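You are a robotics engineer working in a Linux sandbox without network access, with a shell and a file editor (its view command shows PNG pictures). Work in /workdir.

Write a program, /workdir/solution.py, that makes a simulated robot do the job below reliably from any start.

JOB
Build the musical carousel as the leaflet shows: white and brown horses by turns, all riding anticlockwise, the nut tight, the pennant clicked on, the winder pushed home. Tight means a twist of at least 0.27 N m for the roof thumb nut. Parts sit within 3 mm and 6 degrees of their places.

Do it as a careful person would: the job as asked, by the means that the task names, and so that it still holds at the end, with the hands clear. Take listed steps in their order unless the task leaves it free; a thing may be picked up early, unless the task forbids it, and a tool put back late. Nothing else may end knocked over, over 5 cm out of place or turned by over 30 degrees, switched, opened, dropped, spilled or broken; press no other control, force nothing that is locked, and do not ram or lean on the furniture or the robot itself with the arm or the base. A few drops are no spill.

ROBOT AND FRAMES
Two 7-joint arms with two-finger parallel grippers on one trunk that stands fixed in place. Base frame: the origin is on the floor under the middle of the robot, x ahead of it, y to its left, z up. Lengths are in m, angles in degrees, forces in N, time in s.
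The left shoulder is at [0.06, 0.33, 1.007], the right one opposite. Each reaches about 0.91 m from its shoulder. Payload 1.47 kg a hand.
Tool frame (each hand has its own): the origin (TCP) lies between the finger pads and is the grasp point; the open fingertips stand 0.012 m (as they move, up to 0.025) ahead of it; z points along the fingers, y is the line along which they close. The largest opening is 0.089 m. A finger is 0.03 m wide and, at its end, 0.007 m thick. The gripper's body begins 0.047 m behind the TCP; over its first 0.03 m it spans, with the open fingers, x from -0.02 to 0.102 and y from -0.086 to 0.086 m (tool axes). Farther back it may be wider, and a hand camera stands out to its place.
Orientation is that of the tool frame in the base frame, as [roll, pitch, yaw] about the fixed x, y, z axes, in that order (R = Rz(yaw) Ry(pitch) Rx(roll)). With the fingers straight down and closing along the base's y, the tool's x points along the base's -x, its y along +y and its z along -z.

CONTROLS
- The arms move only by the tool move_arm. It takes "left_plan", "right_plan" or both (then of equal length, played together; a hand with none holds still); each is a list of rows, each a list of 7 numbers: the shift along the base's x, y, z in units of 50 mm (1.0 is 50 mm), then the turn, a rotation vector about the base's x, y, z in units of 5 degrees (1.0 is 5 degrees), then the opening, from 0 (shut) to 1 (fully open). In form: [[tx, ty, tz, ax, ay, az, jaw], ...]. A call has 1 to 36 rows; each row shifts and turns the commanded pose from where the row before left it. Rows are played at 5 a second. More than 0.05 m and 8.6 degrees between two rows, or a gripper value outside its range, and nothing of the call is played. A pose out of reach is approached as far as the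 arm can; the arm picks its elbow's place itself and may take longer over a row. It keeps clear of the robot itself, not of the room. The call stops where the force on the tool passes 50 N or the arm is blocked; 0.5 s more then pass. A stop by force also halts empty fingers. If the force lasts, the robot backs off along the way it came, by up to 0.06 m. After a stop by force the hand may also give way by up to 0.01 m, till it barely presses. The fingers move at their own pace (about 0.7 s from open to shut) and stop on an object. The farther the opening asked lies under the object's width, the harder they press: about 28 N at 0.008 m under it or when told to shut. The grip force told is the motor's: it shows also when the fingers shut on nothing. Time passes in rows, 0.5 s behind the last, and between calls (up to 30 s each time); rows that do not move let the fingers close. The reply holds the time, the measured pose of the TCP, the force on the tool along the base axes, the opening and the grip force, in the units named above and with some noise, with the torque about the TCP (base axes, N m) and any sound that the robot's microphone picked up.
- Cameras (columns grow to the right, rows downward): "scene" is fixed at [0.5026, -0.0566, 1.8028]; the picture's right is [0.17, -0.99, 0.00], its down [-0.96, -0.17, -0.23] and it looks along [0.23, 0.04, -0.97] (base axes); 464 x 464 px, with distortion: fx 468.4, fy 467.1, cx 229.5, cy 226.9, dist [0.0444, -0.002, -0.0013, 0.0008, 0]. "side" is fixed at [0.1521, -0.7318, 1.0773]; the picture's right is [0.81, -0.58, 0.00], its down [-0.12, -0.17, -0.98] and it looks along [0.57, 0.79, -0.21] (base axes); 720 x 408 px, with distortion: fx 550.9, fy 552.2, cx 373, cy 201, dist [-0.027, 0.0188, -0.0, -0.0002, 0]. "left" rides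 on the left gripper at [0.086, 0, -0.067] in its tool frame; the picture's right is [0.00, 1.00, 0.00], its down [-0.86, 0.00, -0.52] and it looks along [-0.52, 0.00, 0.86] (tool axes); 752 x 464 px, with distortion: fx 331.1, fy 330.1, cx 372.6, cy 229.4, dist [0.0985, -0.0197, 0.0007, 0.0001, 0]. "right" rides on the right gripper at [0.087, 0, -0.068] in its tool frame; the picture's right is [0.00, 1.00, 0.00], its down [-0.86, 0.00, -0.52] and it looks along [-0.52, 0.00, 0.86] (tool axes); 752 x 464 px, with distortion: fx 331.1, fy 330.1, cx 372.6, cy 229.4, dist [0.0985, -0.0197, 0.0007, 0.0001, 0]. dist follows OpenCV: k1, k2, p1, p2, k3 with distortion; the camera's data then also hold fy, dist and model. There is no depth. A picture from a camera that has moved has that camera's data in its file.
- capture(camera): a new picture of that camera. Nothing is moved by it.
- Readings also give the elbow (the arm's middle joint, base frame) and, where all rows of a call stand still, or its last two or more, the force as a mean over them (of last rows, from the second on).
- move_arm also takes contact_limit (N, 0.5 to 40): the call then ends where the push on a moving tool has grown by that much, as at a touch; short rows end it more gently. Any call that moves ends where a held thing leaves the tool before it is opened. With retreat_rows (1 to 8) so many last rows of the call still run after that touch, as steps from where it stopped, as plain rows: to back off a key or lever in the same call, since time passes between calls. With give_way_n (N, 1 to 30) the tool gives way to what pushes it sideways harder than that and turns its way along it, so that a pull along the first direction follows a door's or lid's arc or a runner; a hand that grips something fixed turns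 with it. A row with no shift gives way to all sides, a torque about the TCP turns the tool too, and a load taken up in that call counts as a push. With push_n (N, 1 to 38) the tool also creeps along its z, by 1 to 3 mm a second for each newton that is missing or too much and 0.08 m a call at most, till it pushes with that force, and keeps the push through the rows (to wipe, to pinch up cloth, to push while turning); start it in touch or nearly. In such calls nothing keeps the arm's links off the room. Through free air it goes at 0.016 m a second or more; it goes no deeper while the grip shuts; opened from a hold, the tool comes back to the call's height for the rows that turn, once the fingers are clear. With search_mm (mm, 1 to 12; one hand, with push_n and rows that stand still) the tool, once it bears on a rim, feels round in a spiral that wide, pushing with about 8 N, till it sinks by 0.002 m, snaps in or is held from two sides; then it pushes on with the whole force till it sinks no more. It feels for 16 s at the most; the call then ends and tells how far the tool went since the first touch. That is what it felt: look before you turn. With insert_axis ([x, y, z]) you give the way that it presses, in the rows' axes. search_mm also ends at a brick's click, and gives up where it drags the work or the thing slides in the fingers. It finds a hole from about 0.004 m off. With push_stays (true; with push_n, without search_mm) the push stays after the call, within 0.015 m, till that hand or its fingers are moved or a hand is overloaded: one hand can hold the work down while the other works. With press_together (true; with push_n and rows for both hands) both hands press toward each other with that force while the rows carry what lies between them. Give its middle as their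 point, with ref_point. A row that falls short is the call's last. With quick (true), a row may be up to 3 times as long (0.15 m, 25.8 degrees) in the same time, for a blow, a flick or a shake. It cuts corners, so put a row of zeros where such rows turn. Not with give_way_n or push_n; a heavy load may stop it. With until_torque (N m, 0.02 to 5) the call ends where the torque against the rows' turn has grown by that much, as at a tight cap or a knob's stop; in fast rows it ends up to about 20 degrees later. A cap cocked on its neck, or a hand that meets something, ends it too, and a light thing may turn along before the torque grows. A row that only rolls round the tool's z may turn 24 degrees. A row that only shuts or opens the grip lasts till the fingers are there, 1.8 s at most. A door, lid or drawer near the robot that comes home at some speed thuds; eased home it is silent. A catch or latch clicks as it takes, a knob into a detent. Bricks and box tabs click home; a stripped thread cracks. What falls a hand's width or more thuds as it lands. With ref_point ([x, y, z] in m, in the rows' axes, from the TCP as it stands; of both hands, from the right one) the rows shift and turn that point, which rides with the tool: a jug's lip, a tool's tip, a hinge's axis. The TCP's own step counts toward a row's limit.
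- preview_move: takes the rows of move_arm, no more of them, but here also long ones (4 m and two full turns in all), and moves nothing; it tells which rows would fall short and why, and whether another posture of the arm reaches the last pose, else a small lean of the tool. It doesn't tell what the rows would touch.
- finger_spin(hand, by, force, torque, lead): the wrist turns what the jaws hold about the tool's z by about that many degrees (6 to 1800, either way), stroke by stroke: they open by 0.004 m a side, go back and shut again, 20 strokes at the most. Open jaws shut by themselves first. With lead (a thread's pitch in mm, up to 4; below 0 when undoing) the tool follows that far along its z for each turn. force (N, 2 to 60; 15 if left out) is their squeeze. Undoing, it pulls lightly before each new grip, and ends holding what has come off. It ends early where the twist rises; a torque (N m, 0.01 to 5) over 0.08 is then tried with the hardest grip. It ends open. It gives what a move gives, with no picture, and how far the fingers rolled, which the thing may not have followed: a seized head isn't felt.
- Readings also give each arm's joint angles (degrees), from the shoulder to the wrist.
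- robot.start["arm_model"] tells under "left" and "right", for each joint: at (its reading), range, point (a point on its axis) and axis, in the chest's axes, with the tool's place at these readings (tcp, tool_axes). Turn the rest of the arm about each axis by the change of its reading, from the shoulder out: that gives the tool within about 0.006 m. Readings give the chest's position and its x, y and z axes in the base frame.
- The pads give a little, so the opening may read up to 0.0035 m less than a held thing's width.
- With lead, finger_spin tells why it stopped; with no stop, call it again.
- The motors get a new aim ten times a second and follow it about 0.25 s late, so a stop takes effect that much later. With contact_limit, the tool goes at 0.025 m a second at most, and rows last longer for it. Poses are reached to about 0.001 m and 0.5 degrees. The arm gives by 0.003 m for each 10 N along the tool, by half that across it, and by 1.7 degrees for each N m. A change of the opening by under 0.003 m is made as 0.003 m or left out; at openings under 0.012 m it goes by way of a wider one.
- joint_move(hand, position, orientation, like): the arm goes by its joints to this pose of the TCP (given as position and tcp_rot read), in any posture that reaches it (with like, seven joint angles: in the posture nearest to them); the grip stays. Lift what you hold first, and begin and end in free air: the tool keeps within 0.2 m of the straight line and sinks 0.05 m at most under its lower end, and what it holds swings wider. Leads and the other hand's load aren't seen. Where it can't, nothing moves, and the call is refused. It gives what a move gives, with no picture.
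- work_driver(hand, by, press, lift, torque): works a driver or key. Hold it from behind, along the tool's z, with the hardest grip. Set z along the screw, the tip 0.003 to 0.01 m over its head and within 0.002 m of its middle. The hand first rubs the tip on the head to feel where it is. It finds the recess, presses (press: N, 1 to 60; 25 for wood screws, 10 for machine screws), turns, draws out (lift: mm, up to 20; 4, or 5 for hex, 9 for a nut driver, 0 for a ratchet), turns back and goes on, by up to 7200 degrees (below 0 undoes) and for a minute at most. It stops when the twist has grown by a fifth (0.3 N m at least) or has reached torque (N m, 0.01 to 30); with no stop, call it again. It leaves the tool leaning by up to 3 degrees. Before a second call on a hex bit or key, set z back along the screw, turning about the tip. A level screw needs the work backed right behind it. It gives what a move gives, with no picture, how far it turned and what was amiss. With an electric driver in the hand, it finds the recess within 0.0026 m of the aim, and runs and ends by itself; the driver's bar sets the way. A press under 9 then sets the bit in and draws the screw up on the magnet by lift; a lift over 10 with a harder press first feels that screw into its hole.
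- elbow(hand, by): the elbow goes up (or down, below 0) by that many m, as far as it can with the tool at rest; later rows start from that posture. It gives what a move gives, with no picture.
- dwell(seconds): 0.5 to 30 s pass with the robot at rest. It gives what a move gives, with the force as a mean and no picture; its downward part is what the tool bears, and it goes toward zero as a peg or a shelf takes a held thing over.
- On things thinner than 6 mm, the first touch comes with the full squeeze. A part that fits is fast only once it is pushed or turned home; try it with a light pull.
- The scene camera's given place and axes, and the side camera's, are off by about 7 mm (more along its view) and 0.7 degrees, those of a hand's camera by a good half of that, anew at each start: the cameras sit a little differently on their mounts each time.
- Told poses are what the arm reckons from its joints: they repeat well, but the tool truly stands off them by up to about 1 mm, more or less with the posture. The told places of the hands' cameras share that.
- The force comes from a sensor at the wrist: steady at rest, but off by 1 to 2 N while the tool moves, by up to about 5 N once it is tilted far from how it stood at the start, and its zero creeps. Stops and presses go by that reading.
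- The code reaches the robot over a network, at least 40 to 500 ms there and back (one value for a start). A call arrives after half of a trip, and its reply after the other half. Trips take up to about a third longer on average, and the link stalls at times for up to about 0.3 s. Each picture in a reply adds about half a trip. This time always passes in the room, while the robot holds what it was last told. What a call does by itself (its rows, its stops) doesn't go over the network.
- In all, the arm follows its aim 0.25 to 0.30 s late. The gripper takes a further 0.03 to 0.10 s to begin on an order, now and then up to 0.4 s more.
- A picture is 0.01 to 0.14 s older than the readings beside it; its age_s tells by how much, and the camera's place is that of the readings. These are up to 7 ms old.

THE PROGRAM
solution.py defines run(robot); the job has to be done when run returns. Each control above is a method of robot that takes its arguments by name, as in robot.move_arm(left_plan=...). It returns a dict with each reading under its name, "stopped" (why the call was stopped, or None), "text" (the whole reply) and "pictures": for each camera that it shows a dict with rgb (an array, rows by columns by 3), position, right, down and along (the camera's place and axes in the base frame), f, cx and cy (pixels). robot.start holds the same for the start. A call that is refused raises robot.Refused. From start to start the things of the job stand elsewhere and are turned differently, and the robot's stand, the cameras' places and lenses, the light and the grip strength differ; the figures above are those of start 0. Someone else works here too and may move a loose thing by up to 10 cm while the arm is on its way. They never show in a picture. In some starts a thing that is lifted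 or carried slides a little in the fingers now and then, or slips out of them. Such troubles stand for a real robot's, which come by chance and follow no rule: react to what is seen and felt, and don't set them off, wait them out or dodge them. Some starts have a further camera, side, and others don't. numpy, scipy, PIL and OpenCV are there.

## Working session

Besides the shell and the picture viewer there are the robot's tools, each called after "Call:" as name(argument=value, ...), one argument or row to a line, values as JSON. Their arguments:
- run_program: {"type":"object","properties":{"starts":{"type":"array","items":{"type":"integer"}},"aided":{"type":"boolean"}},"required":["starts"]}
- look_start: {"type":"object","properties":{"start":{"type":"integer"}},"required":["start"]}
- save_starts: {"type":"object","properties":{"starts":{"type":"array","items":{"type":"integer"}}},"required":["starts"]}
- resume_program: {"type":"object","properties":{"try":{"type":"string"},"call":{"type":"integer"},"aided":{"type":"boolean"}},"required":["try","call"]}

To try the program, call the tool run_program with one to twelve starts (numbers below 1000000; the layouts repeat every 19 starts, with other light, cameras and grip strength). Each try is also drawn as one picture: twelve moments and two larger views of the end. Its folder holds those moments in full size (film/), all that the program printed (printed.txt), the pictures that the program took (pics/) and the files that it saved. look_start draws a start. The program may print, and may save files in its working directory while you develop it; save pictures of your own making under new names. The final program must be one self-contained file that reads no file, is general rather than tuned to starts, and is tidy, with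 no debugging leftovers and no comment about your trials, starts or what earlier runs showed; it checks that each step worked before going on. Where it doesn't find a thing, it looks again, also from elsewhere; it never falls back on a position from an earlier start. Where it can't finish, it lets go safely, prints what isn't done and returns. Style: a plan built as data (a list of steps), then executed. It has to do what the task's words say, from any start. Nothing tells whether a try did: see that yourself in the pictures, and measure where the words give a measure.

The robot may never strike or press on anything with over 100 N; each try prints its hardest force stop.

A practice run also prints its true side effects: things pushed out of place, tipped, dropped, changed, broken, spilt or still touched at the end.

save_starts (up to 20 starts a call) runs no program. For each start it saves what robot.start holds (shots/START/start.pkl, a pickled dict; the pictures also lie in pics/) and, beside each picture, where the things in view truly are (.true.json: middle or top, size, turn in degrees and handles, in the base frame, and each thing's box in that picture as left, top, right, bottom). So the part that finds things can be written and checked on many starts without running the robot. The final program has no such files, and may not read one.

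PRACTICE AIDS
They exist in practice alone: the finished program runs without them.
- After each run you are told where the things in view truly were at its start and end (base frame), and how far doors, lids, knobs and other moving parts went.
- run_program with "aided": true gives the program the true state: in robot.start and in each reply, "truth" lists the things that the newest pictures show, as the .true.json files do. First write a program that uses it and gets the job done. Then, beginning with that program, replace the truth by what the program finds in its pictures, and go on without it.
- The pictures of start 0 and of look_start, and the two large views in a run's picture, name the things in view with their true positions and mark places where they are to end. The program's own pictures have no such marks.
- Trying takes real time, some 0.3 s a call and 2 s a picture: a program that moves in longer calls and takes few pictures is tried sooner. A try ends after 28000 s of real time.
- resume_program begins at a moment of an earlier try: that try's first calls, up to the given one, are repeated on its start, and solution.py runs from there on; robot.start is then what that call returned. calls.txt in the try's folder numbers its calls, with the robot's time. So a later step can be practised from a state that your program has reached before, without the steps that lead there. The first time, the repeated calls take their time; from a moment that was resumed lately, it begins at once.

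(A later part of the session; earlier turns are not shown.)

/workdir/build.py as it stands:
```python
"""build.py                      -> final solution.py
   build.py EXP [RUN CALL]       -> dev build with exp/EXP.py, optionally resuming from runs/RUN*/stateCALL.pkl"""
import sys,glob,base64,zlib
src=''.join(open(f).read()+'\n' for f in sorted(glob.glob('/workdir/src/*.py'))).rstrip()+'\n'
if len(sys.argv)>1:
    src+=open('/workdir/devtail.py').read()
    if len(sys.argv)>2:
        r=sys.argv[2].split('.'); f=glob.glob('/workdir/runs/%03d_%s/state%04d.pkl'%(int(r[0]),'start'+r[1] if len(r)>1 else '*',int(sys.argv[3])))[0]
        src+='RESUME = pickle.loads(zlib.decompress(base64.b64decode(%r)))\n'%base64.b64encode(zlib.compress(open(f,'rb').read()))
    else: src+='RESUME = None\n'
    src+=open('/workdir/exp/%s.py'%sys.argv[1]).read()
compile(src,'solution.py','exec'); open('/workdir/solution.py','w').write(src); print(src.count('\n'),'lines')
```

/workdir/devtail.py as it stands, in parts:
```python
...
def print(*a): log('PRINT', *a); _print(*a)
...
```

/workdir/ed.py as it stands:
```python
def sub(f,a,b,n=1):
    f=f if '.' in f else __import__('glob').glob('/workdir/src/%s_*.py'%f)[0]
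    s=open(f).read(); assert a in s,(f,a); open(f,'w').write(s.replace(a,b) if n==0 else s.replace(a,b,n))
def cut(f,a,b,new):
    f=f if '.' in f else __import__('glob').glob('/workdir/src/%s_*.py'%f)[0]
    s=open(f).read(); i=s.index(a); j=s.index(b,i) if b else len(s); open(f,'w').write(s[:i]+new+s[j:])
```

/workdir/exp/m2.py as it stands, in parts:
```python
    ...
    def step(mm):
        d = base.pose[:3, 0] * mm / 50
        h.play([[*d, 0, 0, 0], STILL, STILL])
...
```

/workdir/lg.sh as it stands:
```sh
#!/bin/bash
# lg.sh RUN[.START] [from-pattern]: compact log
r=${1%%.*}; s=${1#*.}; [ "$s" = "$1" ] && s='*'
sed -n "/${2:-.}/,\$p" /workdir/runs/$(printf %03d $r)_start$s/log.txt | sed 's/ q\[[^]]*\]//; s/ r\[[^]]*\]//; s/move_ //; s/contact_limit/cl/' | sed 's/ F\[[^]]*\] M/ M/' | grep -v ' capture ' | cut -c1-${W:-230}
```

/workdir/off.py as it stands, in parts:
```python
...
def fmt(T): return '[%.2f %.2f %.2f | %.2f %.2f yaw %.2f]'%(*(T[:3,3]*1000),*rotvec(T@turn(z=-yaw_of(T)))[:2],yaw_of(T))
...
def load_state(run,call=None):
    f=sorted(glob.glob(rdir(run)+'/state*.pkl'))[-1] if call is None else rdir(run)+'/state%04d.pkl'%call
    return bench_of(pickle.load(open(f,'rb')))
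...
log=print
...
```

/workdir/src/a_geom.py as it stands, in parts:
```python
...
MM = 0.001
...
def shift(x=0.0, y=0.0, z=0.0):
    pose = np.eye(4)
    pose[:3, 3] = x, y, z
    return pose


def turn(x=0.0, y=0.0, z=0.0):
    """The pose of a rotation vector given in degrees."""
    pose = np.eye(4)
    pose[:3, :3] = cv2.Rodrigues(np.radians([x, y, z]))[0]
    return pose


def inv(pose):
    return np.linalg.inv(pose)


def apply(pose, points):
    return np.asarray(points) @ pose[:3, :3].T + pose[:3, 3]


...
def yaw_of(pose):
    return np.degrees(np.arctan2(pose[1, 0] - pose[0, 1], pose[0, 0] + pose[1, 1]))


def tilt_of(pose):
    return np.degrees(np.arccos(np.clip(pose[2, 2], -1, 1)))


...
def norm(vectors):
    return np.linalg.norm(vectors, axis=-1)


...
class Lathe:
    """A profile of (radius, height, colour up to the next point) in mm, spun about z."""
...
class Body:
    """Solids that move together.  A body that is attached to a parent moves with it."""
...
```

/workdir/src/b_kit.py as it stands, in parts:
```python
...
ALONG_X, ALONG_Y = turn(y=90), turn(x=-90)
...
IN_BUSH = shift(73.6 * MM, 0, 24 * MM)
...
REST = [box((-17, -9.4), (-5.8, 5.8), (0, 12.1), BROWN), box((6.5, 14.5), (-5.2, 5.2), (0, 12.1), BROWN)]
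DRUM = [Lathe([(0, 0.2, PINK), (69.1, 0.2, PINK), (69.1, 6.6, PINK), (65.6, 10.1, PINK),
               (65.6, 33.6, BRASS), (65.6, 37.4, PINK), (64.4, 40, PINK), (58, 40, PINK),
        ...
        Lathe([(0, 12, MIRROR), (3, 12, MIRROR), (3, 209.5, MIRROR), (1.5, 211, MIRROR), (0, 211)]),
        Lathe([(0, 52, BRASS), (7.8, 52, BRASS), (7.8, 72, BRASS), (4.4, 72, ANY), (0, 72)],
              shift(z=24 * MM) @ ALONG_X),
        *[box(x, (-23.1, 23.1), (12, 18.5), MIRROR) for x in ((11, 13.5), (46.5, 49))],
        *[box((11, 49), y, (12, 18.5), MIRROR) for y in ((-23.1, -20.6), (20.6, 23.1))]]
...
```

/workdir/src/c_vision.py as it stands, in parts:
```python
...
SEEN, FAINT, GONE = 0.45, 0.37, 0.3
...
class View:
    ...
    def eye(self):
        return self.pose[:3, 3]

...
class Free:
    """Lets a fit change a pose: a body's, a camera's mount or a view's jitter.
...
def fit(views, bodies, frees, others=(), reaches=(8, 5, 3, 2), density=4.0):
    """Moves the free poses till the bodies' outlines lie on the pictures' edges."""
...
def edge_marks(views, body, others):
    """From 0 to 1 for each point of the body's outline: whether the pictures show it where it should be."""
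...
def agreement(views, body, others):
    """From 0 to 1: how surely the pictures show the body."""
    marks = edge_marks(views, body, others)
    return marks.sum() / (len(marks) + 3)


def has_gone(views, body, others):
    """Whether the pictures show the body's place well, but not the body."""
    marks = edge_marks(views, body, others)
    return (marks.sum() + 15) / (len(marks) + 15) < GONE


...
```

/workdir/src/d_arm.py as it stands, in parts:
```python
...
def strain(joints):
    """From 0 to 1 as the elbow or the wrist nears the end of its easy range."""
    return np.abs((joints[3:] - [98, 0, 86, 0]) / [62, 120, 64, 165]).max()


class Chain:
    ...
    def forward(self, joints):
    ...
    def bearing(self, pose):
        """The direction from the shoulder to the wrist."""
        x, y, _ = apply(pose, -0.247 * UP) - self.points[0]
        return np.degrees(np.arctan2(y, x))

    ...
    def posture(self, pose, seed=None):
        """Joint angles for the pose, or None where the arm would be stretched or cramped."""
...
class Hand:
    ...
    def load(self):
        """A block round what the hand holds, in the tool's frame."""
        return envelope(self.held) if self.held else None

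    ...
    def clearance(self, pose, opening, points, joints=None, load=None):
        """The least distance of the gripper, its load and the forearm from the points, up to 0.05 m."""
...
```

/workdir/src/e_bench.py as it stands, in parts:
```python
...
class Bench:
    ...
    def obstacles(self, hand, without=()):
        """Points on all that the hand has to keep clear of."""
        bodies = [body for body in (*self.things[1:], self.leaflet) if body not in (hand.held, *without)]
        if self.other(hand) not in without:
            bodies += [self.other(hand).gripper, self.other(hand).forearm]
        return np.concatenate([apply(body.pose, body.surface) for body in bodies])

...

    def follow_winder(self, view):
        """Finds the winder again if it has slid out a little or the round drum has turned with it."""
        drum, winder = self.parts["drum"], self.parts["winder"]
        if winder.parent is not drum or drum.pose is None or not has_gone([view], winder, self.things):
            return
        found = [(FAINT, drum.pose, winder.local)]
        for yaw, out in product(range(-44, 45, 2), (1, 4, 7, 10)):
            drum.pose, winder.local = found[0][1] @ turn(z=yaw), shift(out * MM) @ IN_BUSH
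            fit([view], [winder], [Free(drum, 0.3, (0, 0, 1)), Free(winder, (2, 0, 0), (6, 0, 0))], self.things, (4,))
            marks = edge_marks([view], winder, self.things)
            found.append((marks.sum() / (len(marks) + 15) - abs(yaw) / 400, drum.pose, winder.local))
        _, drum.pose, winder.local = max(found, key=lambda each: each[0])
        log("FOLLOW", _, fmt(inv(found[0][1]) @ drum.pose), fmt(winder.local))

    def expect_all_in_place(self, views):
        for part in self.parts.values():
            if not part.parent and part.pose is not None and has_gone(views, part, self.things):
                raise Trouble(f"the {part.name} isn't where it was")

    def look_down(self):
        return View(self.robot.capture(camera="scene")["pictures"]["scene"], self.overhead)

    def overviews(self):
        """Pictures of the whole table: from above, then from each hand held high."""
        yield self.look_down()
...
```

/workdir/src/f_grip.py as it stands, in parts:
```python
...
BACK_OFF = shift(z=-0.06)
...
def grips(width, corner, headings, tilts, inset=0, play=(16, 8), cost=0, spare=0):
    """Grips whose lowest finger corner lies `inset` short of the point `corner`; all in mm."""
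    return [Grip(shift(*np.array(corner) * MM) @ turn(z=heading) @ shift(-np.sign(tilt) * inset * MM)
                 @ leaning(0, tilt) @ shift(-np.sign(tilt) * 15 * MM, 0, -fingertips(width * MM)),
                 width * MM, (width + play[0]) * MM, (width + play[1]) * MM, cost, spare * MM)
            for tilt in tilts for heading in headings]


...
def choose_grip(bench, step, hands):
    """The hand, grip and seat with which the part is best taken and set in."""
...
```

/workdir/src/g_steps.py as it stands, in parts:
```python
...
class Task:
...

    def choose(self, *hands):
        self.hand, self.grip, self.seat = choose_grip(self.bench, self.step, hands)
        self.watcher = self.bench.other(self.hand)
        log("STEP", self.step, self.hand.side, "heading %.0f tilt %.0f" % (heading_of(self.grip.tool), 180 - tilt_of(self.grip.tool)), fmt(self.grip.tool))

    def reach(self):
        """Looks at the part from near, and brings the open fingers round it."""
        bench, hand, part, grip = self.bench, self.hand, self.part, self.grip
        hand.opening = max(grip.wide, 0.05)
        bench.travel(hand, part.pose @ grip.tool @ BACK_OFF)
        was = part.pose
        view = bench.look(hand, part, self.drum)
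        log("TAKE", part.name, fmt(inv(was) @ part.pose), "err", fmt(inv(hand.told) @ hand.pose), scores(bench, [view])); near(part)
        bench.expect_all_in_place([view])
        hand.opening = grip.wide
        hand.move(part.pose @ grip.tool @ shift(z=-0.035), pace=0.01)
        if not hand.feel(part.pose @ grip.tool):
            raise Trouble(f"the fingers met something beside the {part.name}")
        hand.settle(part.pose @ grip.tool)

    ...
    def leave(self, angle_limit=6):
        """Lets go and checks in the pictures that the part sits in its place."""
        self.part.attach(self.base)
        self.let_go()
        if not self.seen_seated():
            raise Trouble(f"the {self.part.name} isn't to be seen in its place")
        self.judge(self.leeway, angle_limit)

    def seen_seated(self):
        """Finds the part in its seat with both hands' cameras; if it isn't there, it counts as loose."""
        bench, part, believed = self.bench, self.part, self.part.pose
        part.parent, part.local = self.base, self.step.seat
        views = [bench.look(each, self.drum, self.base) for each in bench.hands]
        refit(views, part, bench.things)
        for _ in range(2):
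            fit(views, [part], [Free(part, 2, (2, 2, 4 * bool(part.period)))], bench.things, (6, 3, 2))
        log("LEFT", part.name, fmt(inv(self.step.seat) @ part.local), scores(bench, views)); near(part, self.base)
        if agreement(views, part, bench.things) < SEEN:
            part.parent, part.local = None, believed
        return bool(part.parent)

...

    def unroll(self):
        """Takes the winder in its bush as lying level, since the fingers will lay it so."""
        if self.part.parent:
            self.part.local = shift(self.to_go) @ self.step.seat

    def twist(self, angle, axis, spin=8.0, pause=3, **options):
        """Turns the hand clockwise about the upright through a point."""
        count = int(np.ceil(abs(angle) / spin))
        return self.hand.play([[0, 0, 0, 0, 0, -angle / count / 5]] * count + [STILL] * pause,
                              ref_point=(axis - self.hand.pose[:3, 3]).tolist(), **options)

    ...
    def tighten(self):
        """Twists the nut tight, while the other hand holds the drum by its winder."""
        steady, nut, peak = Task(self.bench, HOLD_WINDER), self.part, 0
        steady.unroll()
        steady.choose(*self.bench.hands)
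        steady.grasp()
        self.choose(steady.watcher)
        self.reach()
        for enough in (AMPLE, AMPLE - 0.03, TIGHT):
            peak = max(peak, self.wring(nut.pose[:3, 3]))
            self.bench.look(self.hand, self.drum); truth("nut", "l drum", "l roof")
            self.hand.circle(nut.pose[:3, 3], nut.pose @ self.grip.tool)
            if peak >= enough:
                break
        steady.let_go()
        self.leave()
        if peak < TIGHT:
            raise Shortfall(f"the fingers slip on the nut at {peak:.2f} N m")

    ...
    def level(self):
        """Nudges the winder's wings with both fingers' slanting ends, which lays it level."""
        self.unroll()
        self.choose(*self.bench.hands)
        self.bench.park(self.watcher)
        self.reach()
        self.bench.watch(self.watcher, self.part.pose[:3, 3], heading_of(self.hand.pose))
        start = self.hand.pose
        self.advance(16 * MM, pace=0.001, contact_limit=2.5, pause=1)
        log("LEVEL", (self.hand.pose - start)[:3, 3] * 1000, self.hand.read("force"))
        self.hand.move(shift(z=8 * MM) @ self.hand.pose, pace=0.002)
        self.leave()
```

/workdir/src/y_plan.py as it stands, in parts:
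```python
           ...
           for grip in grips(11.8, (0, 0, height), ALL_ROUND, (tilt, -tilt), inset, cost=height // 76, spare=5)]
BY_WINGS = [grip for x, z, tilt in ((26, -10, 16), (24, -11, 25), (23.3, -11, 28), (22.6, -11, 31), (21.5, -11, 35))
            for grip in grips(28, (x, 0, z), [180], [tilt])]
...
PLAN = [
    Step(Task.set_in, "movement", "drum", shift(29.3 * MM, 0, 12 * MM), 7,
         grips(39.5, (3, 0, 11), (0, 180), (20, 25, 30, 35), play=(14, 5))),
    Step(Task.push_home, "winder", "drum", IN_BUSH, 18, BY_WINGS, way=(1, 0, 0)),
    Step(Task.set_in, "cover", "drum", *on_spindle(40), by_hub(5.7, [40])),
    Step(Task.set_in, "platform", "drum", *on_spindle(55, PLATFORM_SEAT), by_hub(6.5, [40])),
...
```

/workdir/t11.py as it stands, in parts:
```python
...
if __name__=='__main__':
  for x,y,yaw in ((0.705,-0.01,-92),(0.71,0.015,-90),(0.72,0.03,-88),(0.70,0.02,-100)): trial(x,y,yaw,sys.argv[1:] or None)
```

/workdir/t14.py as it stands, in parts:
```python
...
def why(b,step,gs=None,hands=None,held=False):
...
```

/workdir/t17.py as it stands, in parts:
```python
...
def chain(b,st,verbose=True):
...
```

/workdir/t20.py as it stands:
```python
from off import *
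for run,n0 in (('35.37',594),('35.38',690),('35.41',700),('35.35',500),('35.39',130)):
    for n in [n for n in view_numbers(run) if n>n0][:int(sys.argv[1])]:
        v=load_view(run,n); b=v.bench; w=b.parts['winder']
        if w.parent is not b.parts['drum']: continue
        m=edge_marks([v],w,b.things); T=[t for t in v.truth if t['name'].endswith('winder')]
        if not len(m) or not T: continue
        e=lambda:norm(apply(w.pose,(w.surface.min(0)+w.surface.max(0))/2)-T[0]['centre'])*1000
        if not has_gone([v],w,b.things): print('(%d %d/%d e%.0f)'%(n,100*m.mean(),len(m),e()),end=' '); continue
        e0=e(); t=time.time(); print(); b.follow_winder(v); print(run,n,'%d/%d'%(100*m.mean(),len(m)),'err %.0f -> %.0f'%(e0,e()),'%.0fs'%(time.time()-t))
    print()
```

View /workdir/v/a.png

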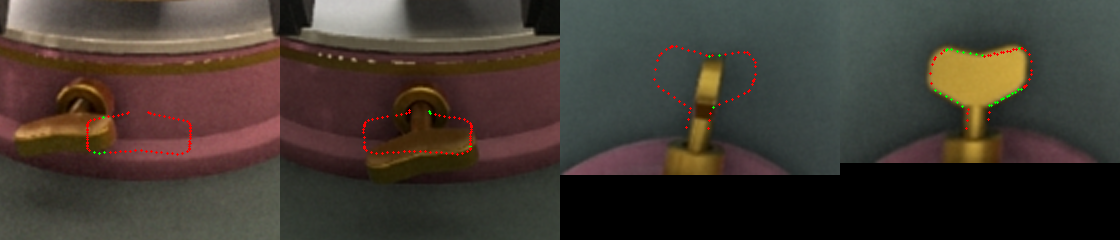

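```bash
cd /workdir && python - <<'EOF'
from ed import *
cut('e','    def follow_winder','    def expect_all','''    def follow_winder(self, view):
        """Finds the winder again if it has slid out a little or the round drum has turned with it."""
        drum, winder, bush = self.parts["drum"], self.parts["winder"], Body("bush", [BUSH], np.eye(4))
        bush.parent = drum

        def rating():
            marks = np.concatenate([edge_marks([view], body, self.things) for body in (winder, bush)])
            return (marks.sum() + 20 * FAINT) / (len(marks) + 20), len(marks), drum.pose, winder.local

        if winder.parent is not drum or drum.pose is None:
            return
        found = [rating()]
        believed, count, pose, _ = found[0]
        if believed < FAINT and count > 30:
            for yaw, out, roll in product(np.arange(-30, 20, 2.5), (1, 4.5, 8), (-10, 10)):
                drum.pose, winder.local = pose @ turn(z=yaw), shift(out * MM) @ IN_BUSH @ turn(roll, 3)
                frees = [Free(drum, 0.3, (0, 0, 1)), Free(winder, (2, 0.3, 0.7), (6, 3, 1))]
                fit([view], [winder, bush], frees, self.things, (5, 3))
                found.append(rating())
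        best = max(found, key=lambda each: each[0])
        _, _, drum.pose, winder.local = best if best[0] > max(SEEN, believed + 0.15) else found[0]
        if len(found) > 1: log("FOLLOW", "%.2f > %.2f" % (believed, best[0]), fmt(inv(pose) @ drum.pose), fmt(winder.local))

''')
sub('b','''        Lathe([(0, 52, BRASS), (7.8, 52, BRASS), (7.8, 72, BRASS), (4.4, 72, ANY), (0, 72)],
              shift(z=24 * MM) @ ALONG_X),
''','''        BUSH,
''')
sub('b','DRUM = [','''BUSH = Lathe([(0, 52, BRASS), (7.8, 52, BRASS), (7.8, 72, BRASS), (4.4, 72, ANY), (0, 72)], shift(z=24 * MM) @ ALONG_X)
DRUM = [''')
sub('t20.py',"if not has_gone([v],w,b.things): print","if 0: print")
sub('t20.py',"print(); b.follow","b.follow")
sub('t20.py',"('35.39',130)","('35.39',130),('35.34',560),('35.36',200)")
EOF
timeout 550 python t20.py 10 | cut -c1-200
```

```text
FOLLOW 0.15 > 0.62 [0.04 0.00 -0.08 | 0.00 0.00 yaw -9.84] [75.04 0.12 23.67 | 9.75 3.73 yaw 0.09]
35.37 601 10/70 err 12 -> 1 3s
FOLLOW 0.16 > 0.22 [0.00 0.00 0.00 | 0.00 0.00 yaw -0.00] [73.65 -0.02 23.95 | 0.48 1.26 yaw 0.58]
35.37 621 7/55 err 2 -> 2 2s
FOLLOW 0.23 > 0.33 [0.00 0.00 0.00 | 0.00 0.00 yaw 0.00] [73.66 -0.03 23.95 | 0.49 1.25 yaw 0.54]
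35.37 623 15/40 err 2 -> 2 2s

FOLLOW 0.15 > 0.63 [0.01 -0.09 0.03 | 0.00 0.00 yaw -13.36] [74.38 0.11 23.80 | 11.53 4.31 yaw 0.34]
35.38 696 11/70 err 16 -> 1 3s
35.38 715 10/25 err 15 -> 15 0s
FOLLOW 0.20 > 0.60 [0.15 0.03 -0.04 | 0.00 0.00 yaw -11.90] [74.81 -0.02 23.96 | 8.76 1.86 yaw -0.18]
35.38 717 16/30 err 15 -> 1 2s

FOLLOW 0.31 > 0.66 [0.06 -0.18 -0.10 | 0.00 0.00 yaw 0.70] [80.88 0.19 23.14 | 12.63 6.11 yaw 0.61]
35.41 744 15/66 err 8 -> 1 3s
FOLLOW 0.25 > 0.67 [0.08 -0.08 -0.40 | 0.00 0.00 yaw -0.88] [82.23 0.07 22.97 | 11.45 2.58 yaw -0.01]
35.41 747 6/28 err 7 -> 2 3s
FOLLOW 0.22 > 0.60 [0.07 0.02 0.04 | 0.00 0.00 yaw -1.60] [78.54 -0.01 23.97 | 7.18 0.97 yaw 0.62]
35.41 757 10/27 err 7 -> 4 3s
FOLLOW 0.32 > 0.70 [-0.07 -0.14 -0.11 | 0.00 0.00 yaw 0.52] [81.15 -0.09 23.59 | 8.29 2.56 yaw 0.29]
35.41 770 14/27 err 8 -> 1 3s

35.35 505 81/30 err 1 -> 1 0s
35.35 510 74/33 err 2 -> 2 0s

35.39 133 53/28 err 1 -> 1 0s
35.39 156 94/11 err 0 -> 0 0s
35.39 159 37/65 err 0 -> 0 0s
35.39 161 62/35 err 0 -> 0 0s

FOLLOW 0.22 > 0.78 [-0.02 0.12 0.10 | 0.00 0.00 yaw 1.52] [75.14 0.02 23.96 | 11.05 3.64 yaw -0.09]
35.34 574 20/70 err 3 -> 2 3s
35.34 614 46/70 err 2 -> 2 0s
35.34 627 67/23 err 1 -> 1 0s

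35.36 213 62/17 err 1 -> 1 0s
35.36 220 50/35 err 1 -> 1 0s
35.36 230 58/31 err 1 -> 1 0s
35.36 235 65/30 err 1 -> 1 0s
```

```bash
cd /workdir && python - <<'EOF'
from ed import *
sub('g','''        self.unroll()
''','')
sub('g','''        steady.unroll()
''','')
cut('g','    def unroll(self):','    def twist(','')
sub('g','''    def choose(self, *hands):
''','''    def unroll(self):
        """Takes a winder in its bush as lying level, since the fingers will lay it so."""
        if self.step.seat is IN_BUSH and self.part.parent:
            self.part.local = shift(self.to_go) @ IN_BUSH

    def choose(self, *hands):
        self.unroll()
''')
sub('g','''        bench.expect_all_in_place([view])
''','''        bench.expect_all_in_place([view])
        self.unroll()
''')
sub('g','def seen_seated(self):','def seen_seated(self, presumed=False):')
sub('g','''        if agreement(views, part, bench.things) < SEEN:
            part.parent, part.local = None, believed''','''        if has_gone(views, part, bench.things) if presumed else agreement(views, part, bench.things) < SEEN:
            part.parent, part.local = None, believed''')
sub('g','            self.seen_seated()\n','            self.seen_seated(presumed=self.part.parent is self.base)\n')
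sub('t11.py','(0.705,-0.01,-92),(0.71,0.015,-90),(0.72,0.03,-88),(0.70,0.02,-100)','(0.705,-0.01,-92),(0.715,0.025,-88)')
EOF
python t11.py | tr ';' '\n' | grep -v -E "bro|whi|br |wh " | tr '\n' ';'; cat > t19.py <<'EOF'
from t14 import *
b=load_state('35.35',57); why(b,PLAN[1],hands=b.hands[1:])
EOF
python t19.py; python t14.py | grep -c "route [0-9]"
```

```text
0.705 -0.01 -92 movement r h180 t25 s0.57 c4 r23/24 6s; winder NONE; cover l h30 t40 s0.74 c9 r14/18 1s; platform l h-60 t40 s0.60 c6 r22/19 1s; column r h180 t40 s0.81 c13 r10/16 1s; roof r h-30 t40 s0.73 c13 r14/17 1s; nut l h-60 t-25 s0.85 c5 r17/14 1s; pennant r h170 t42 s0.60 c4 r16/15 1s; pennant r h180 t40 s0.62 c7 r17/1 0s; winder r h180 t35 s0.50 c6 r16/1 0s; winder r h180 t35 s0.50 c13 r16/1 0s;0.715 0.025 -88 movement r h180 t25 s0.68 c4 r23/17 2s; winder NONE; cover l h30 t40 s0.71 c9 r14/17 1s; platform l h-60 t40 s0.59 c6 r22/19 1s; column r h150 t35 s0.81 c9 r14/17 1s; roof r h-30 t40 s0.73 c13 r14/18 1s; nut l h-60 t-25 s0.72 c5 r17/14 1s; pennant r h170 t42 s0.61 c4 r16/13 1s; pennant l h0 t40 s0.67 c7 r17/1 0s; winder r h180 t35 s0.49 c6 r17/1 0s; winder r h180 t35 s0.49 c13 r17/1 0s;right 180,16: J J 59/6 57/16 59/45; 180,25: J 92/13 53/6 51/6 53/28; 180,28: J 81/1 51/6 49/6 51/24; 180,31: 90/-7 72/-9 49/5 48/6 49/18; 180,35: 81/-10 64/-10 47/6 46/3 46/13
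6
```

```bash
cd /workdir && cat > t19.py <<'EOF'
from t14 import *
seen={}
for f in sorted(glob.glob('runs/0[23]*/log.txt')):
    s=int(f.split('start')[1].split('/')[0]); n=[int(l.split()[1]) for l in open(f) if l.startswith('CHECKPOINT') and 'surveyed' in l]
    if n: seen[s%19]=('%d.%d'%(int(f[5:8]),s),n[0])
pickle.dump(seen,open('v/layouts.pkl','wb'))
for k in sorted(seen):
    b=load_state(*seen[k]); h=b.hands[1]; w=b.parts['winder']; out=[]
    for g in BY_WINGS[1:3]:
        pose=w.pose@g.tool; j=np.array([h.chain.bearing(pose)*np.sign(h.chain.axes[0,2]),30,0,60,0,60,0.]); T,P,_=h.chain.forward(j)
        out.append(round(1000*norm(apply(pose,apply(inv(T),P[5]))-P[1])))
    print(k,(b.parts['drum'].pose[:2,3]*1000).round(),round(yaw_of(b.parts['drum'].pose)),out,end='; ')
EOF
python t19.py
```

```text
0 [704. -10.] -91 [738, 730]; 1 [707.   4.] -90 [750, 741]; 2 [704.  19.] -92 [761, 752]; 3 [710.  -0.] -90 [750, 741]; 4 [706. -16.] -91 [739, 731]; 5 [710.   0.] -90 [748, 740]; 6 [710.  -1.] -90 [746, 737]; 7 [710.  -0.] -90 [750, 742]; 8 [713.  -6.] -90 [752, 744]; 9 [706.  -6.] -92 [744, 736]; 10 [708.  18.] -89 [757, 749]; 11 [710.   0.] -90 [751, 743]; 12 [710.  18.] -89 [760, 751]; 13 [710.  -0.] -90 [749, 740]; 14 [710.  15.] -91 [758, 749]; 15 [705. -11.] -92 [737, 729]; 16 [715.  17.] -90 [765, 757]; 17 [701.   4.] -92 [750, 741]; 18 [704.   9.] -91 [753, 744]; 
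```

```bash
cd /workdir && python - <<'EOF'
from ed import *
sub('d','[98, 0, 86, 0]) / [62, 120, 64, 165]','[95, 0, 86, 0]) / [67, 120, 64, 165]')
EOF
cat > t19.py <<'EOF'
from t14 import *
b=load_state('35.35',57); h=b.hands[1]; w=b.parts['winder']; pts=b.obstacles(h,without=[w,b.hands[0]])
for x,z,t in ((24,-11,25),(23.7,-11,26.5),(23.3,-11,28),(25,-11,28),(22.6,-11,31),(21.5,-11,35),(19,-11,45)):
    g=grips(28,(x,0,z),[180],[t])[0]; s=[]
    for k in (np.eye(4),BACK_OFF,shift(z=-.025)):
        pose=w.pose@g.tool@k; d=next(d for d in range(30) if h.chain.posture(shift(0,-d*MM,0)@pose) is not None)
        s.append('short %d clear %.1f/%.1f'%(d,1000*h.clearance(pose,g.wide,pts),1000*h.clearance(pose,g.wide,pts,h.chain.posture(shift(0,-d*MM,0)@pose))))
    print(x,t,*s,sep=' | ')
EOF
python t19.py; W=200 ./lg.sh 33.16 "STEP push home" >/dev/null; grep -A8 -m1 "STEP push home" runs/033_start16/log.txt | grep "move_ r" | sed 's/ F\[.*w/ w/' | cut -c1-160
```

```text
24 | 25 | short 6 clear 11.3/11.3 | short 0 clear 13.8/13.8 | short 0 clear 13.8/13.8
23.7 | 26.5 | short 0 clear 7.7/7.7 | short 0 clear 7.7/7.7 | short 0 clear 7.7/7.7
23.3 | 28 | short 0 clear 1.6/1.6 | short 0 clear 1.6/1.6 | short 0 clear 1.6/1.6
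25 | 28 | short 0 clear 0.1/0.1 | short 0 clear 0.1/0.1 | short 0 clear 0.1/0.1
22.6 | 31 | short 0 clear -7.7/-7.7 | short 0 clear -9.3/-9.3 | short 0 clear -10.0/-10.0
21.5 | 35 | short 0 clear -10.4/-10.4 | short 0 clear -10.8/-10.8 | short 0 clear -10.8/-10.8
19 | 45 | short 0 clear -10.6/-10.6 | short 0 clear -10.0/-10.0 | short 0 clear -10.8/-10.8
 #51 move_ r n19 t145 p[665.4 135.3 835.9] r[-180. 24.6 -90.1] w49.9 g0 q[31 62 4 48 21 58 113]
 #53 move_ r n3 t147 p[664.6 146. 813.6] r[-180. 24.6 -90.1] w44.2 g0 q[32 66 4 45 20 57 113]
 #54 move_ r n7 {'contact_limit': 4} t149 p[664.2 160.8 781.8] r[179.7 24.9 -90.6] w44.2 g0 q[33 74 4 37 20 57 115]
 #55 move_ r n2 t151 p[664.1 160.6 781.6] r[179.6 24.9 -90.7] w28.2 g28 q[33 74 4 37 20 57 115]
```

```bash
cd /workdir && python - <<'EOF'
from ed import *
sub('y','(23.3, -11, 28), (22.6, -11, 31), ','(23.7, -11, 26), (23.5, -11, 27), ')
EOF
cat > t19.py <<'EOF'
from t14 import *
for k,v in sorted(pickle.load(open('v/layouts.pkl','rb')).items()):
    b=load_state(*v); b.parts['movement'].parent=b.parts['drum']; b.parts['movement'].local=PLAN[0].seat
    h,g,_=choose_grip(b,PLAN[1],b.hands); print(k,round(180-tilt_of(g.tool)),end='; ')
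EOF
python t19.py; python build.py full && cp -r src old/src_036
```

```text
0 16; 1 25; 2 25; 3 25; 4 25; 5 25; 6 25; 7 25; 8 25; 9 25; 10 25; 11 25; 12 25; 13 25; 14 25; 15 16; 16 26; 17 25; 18 25; 2140 lines
```

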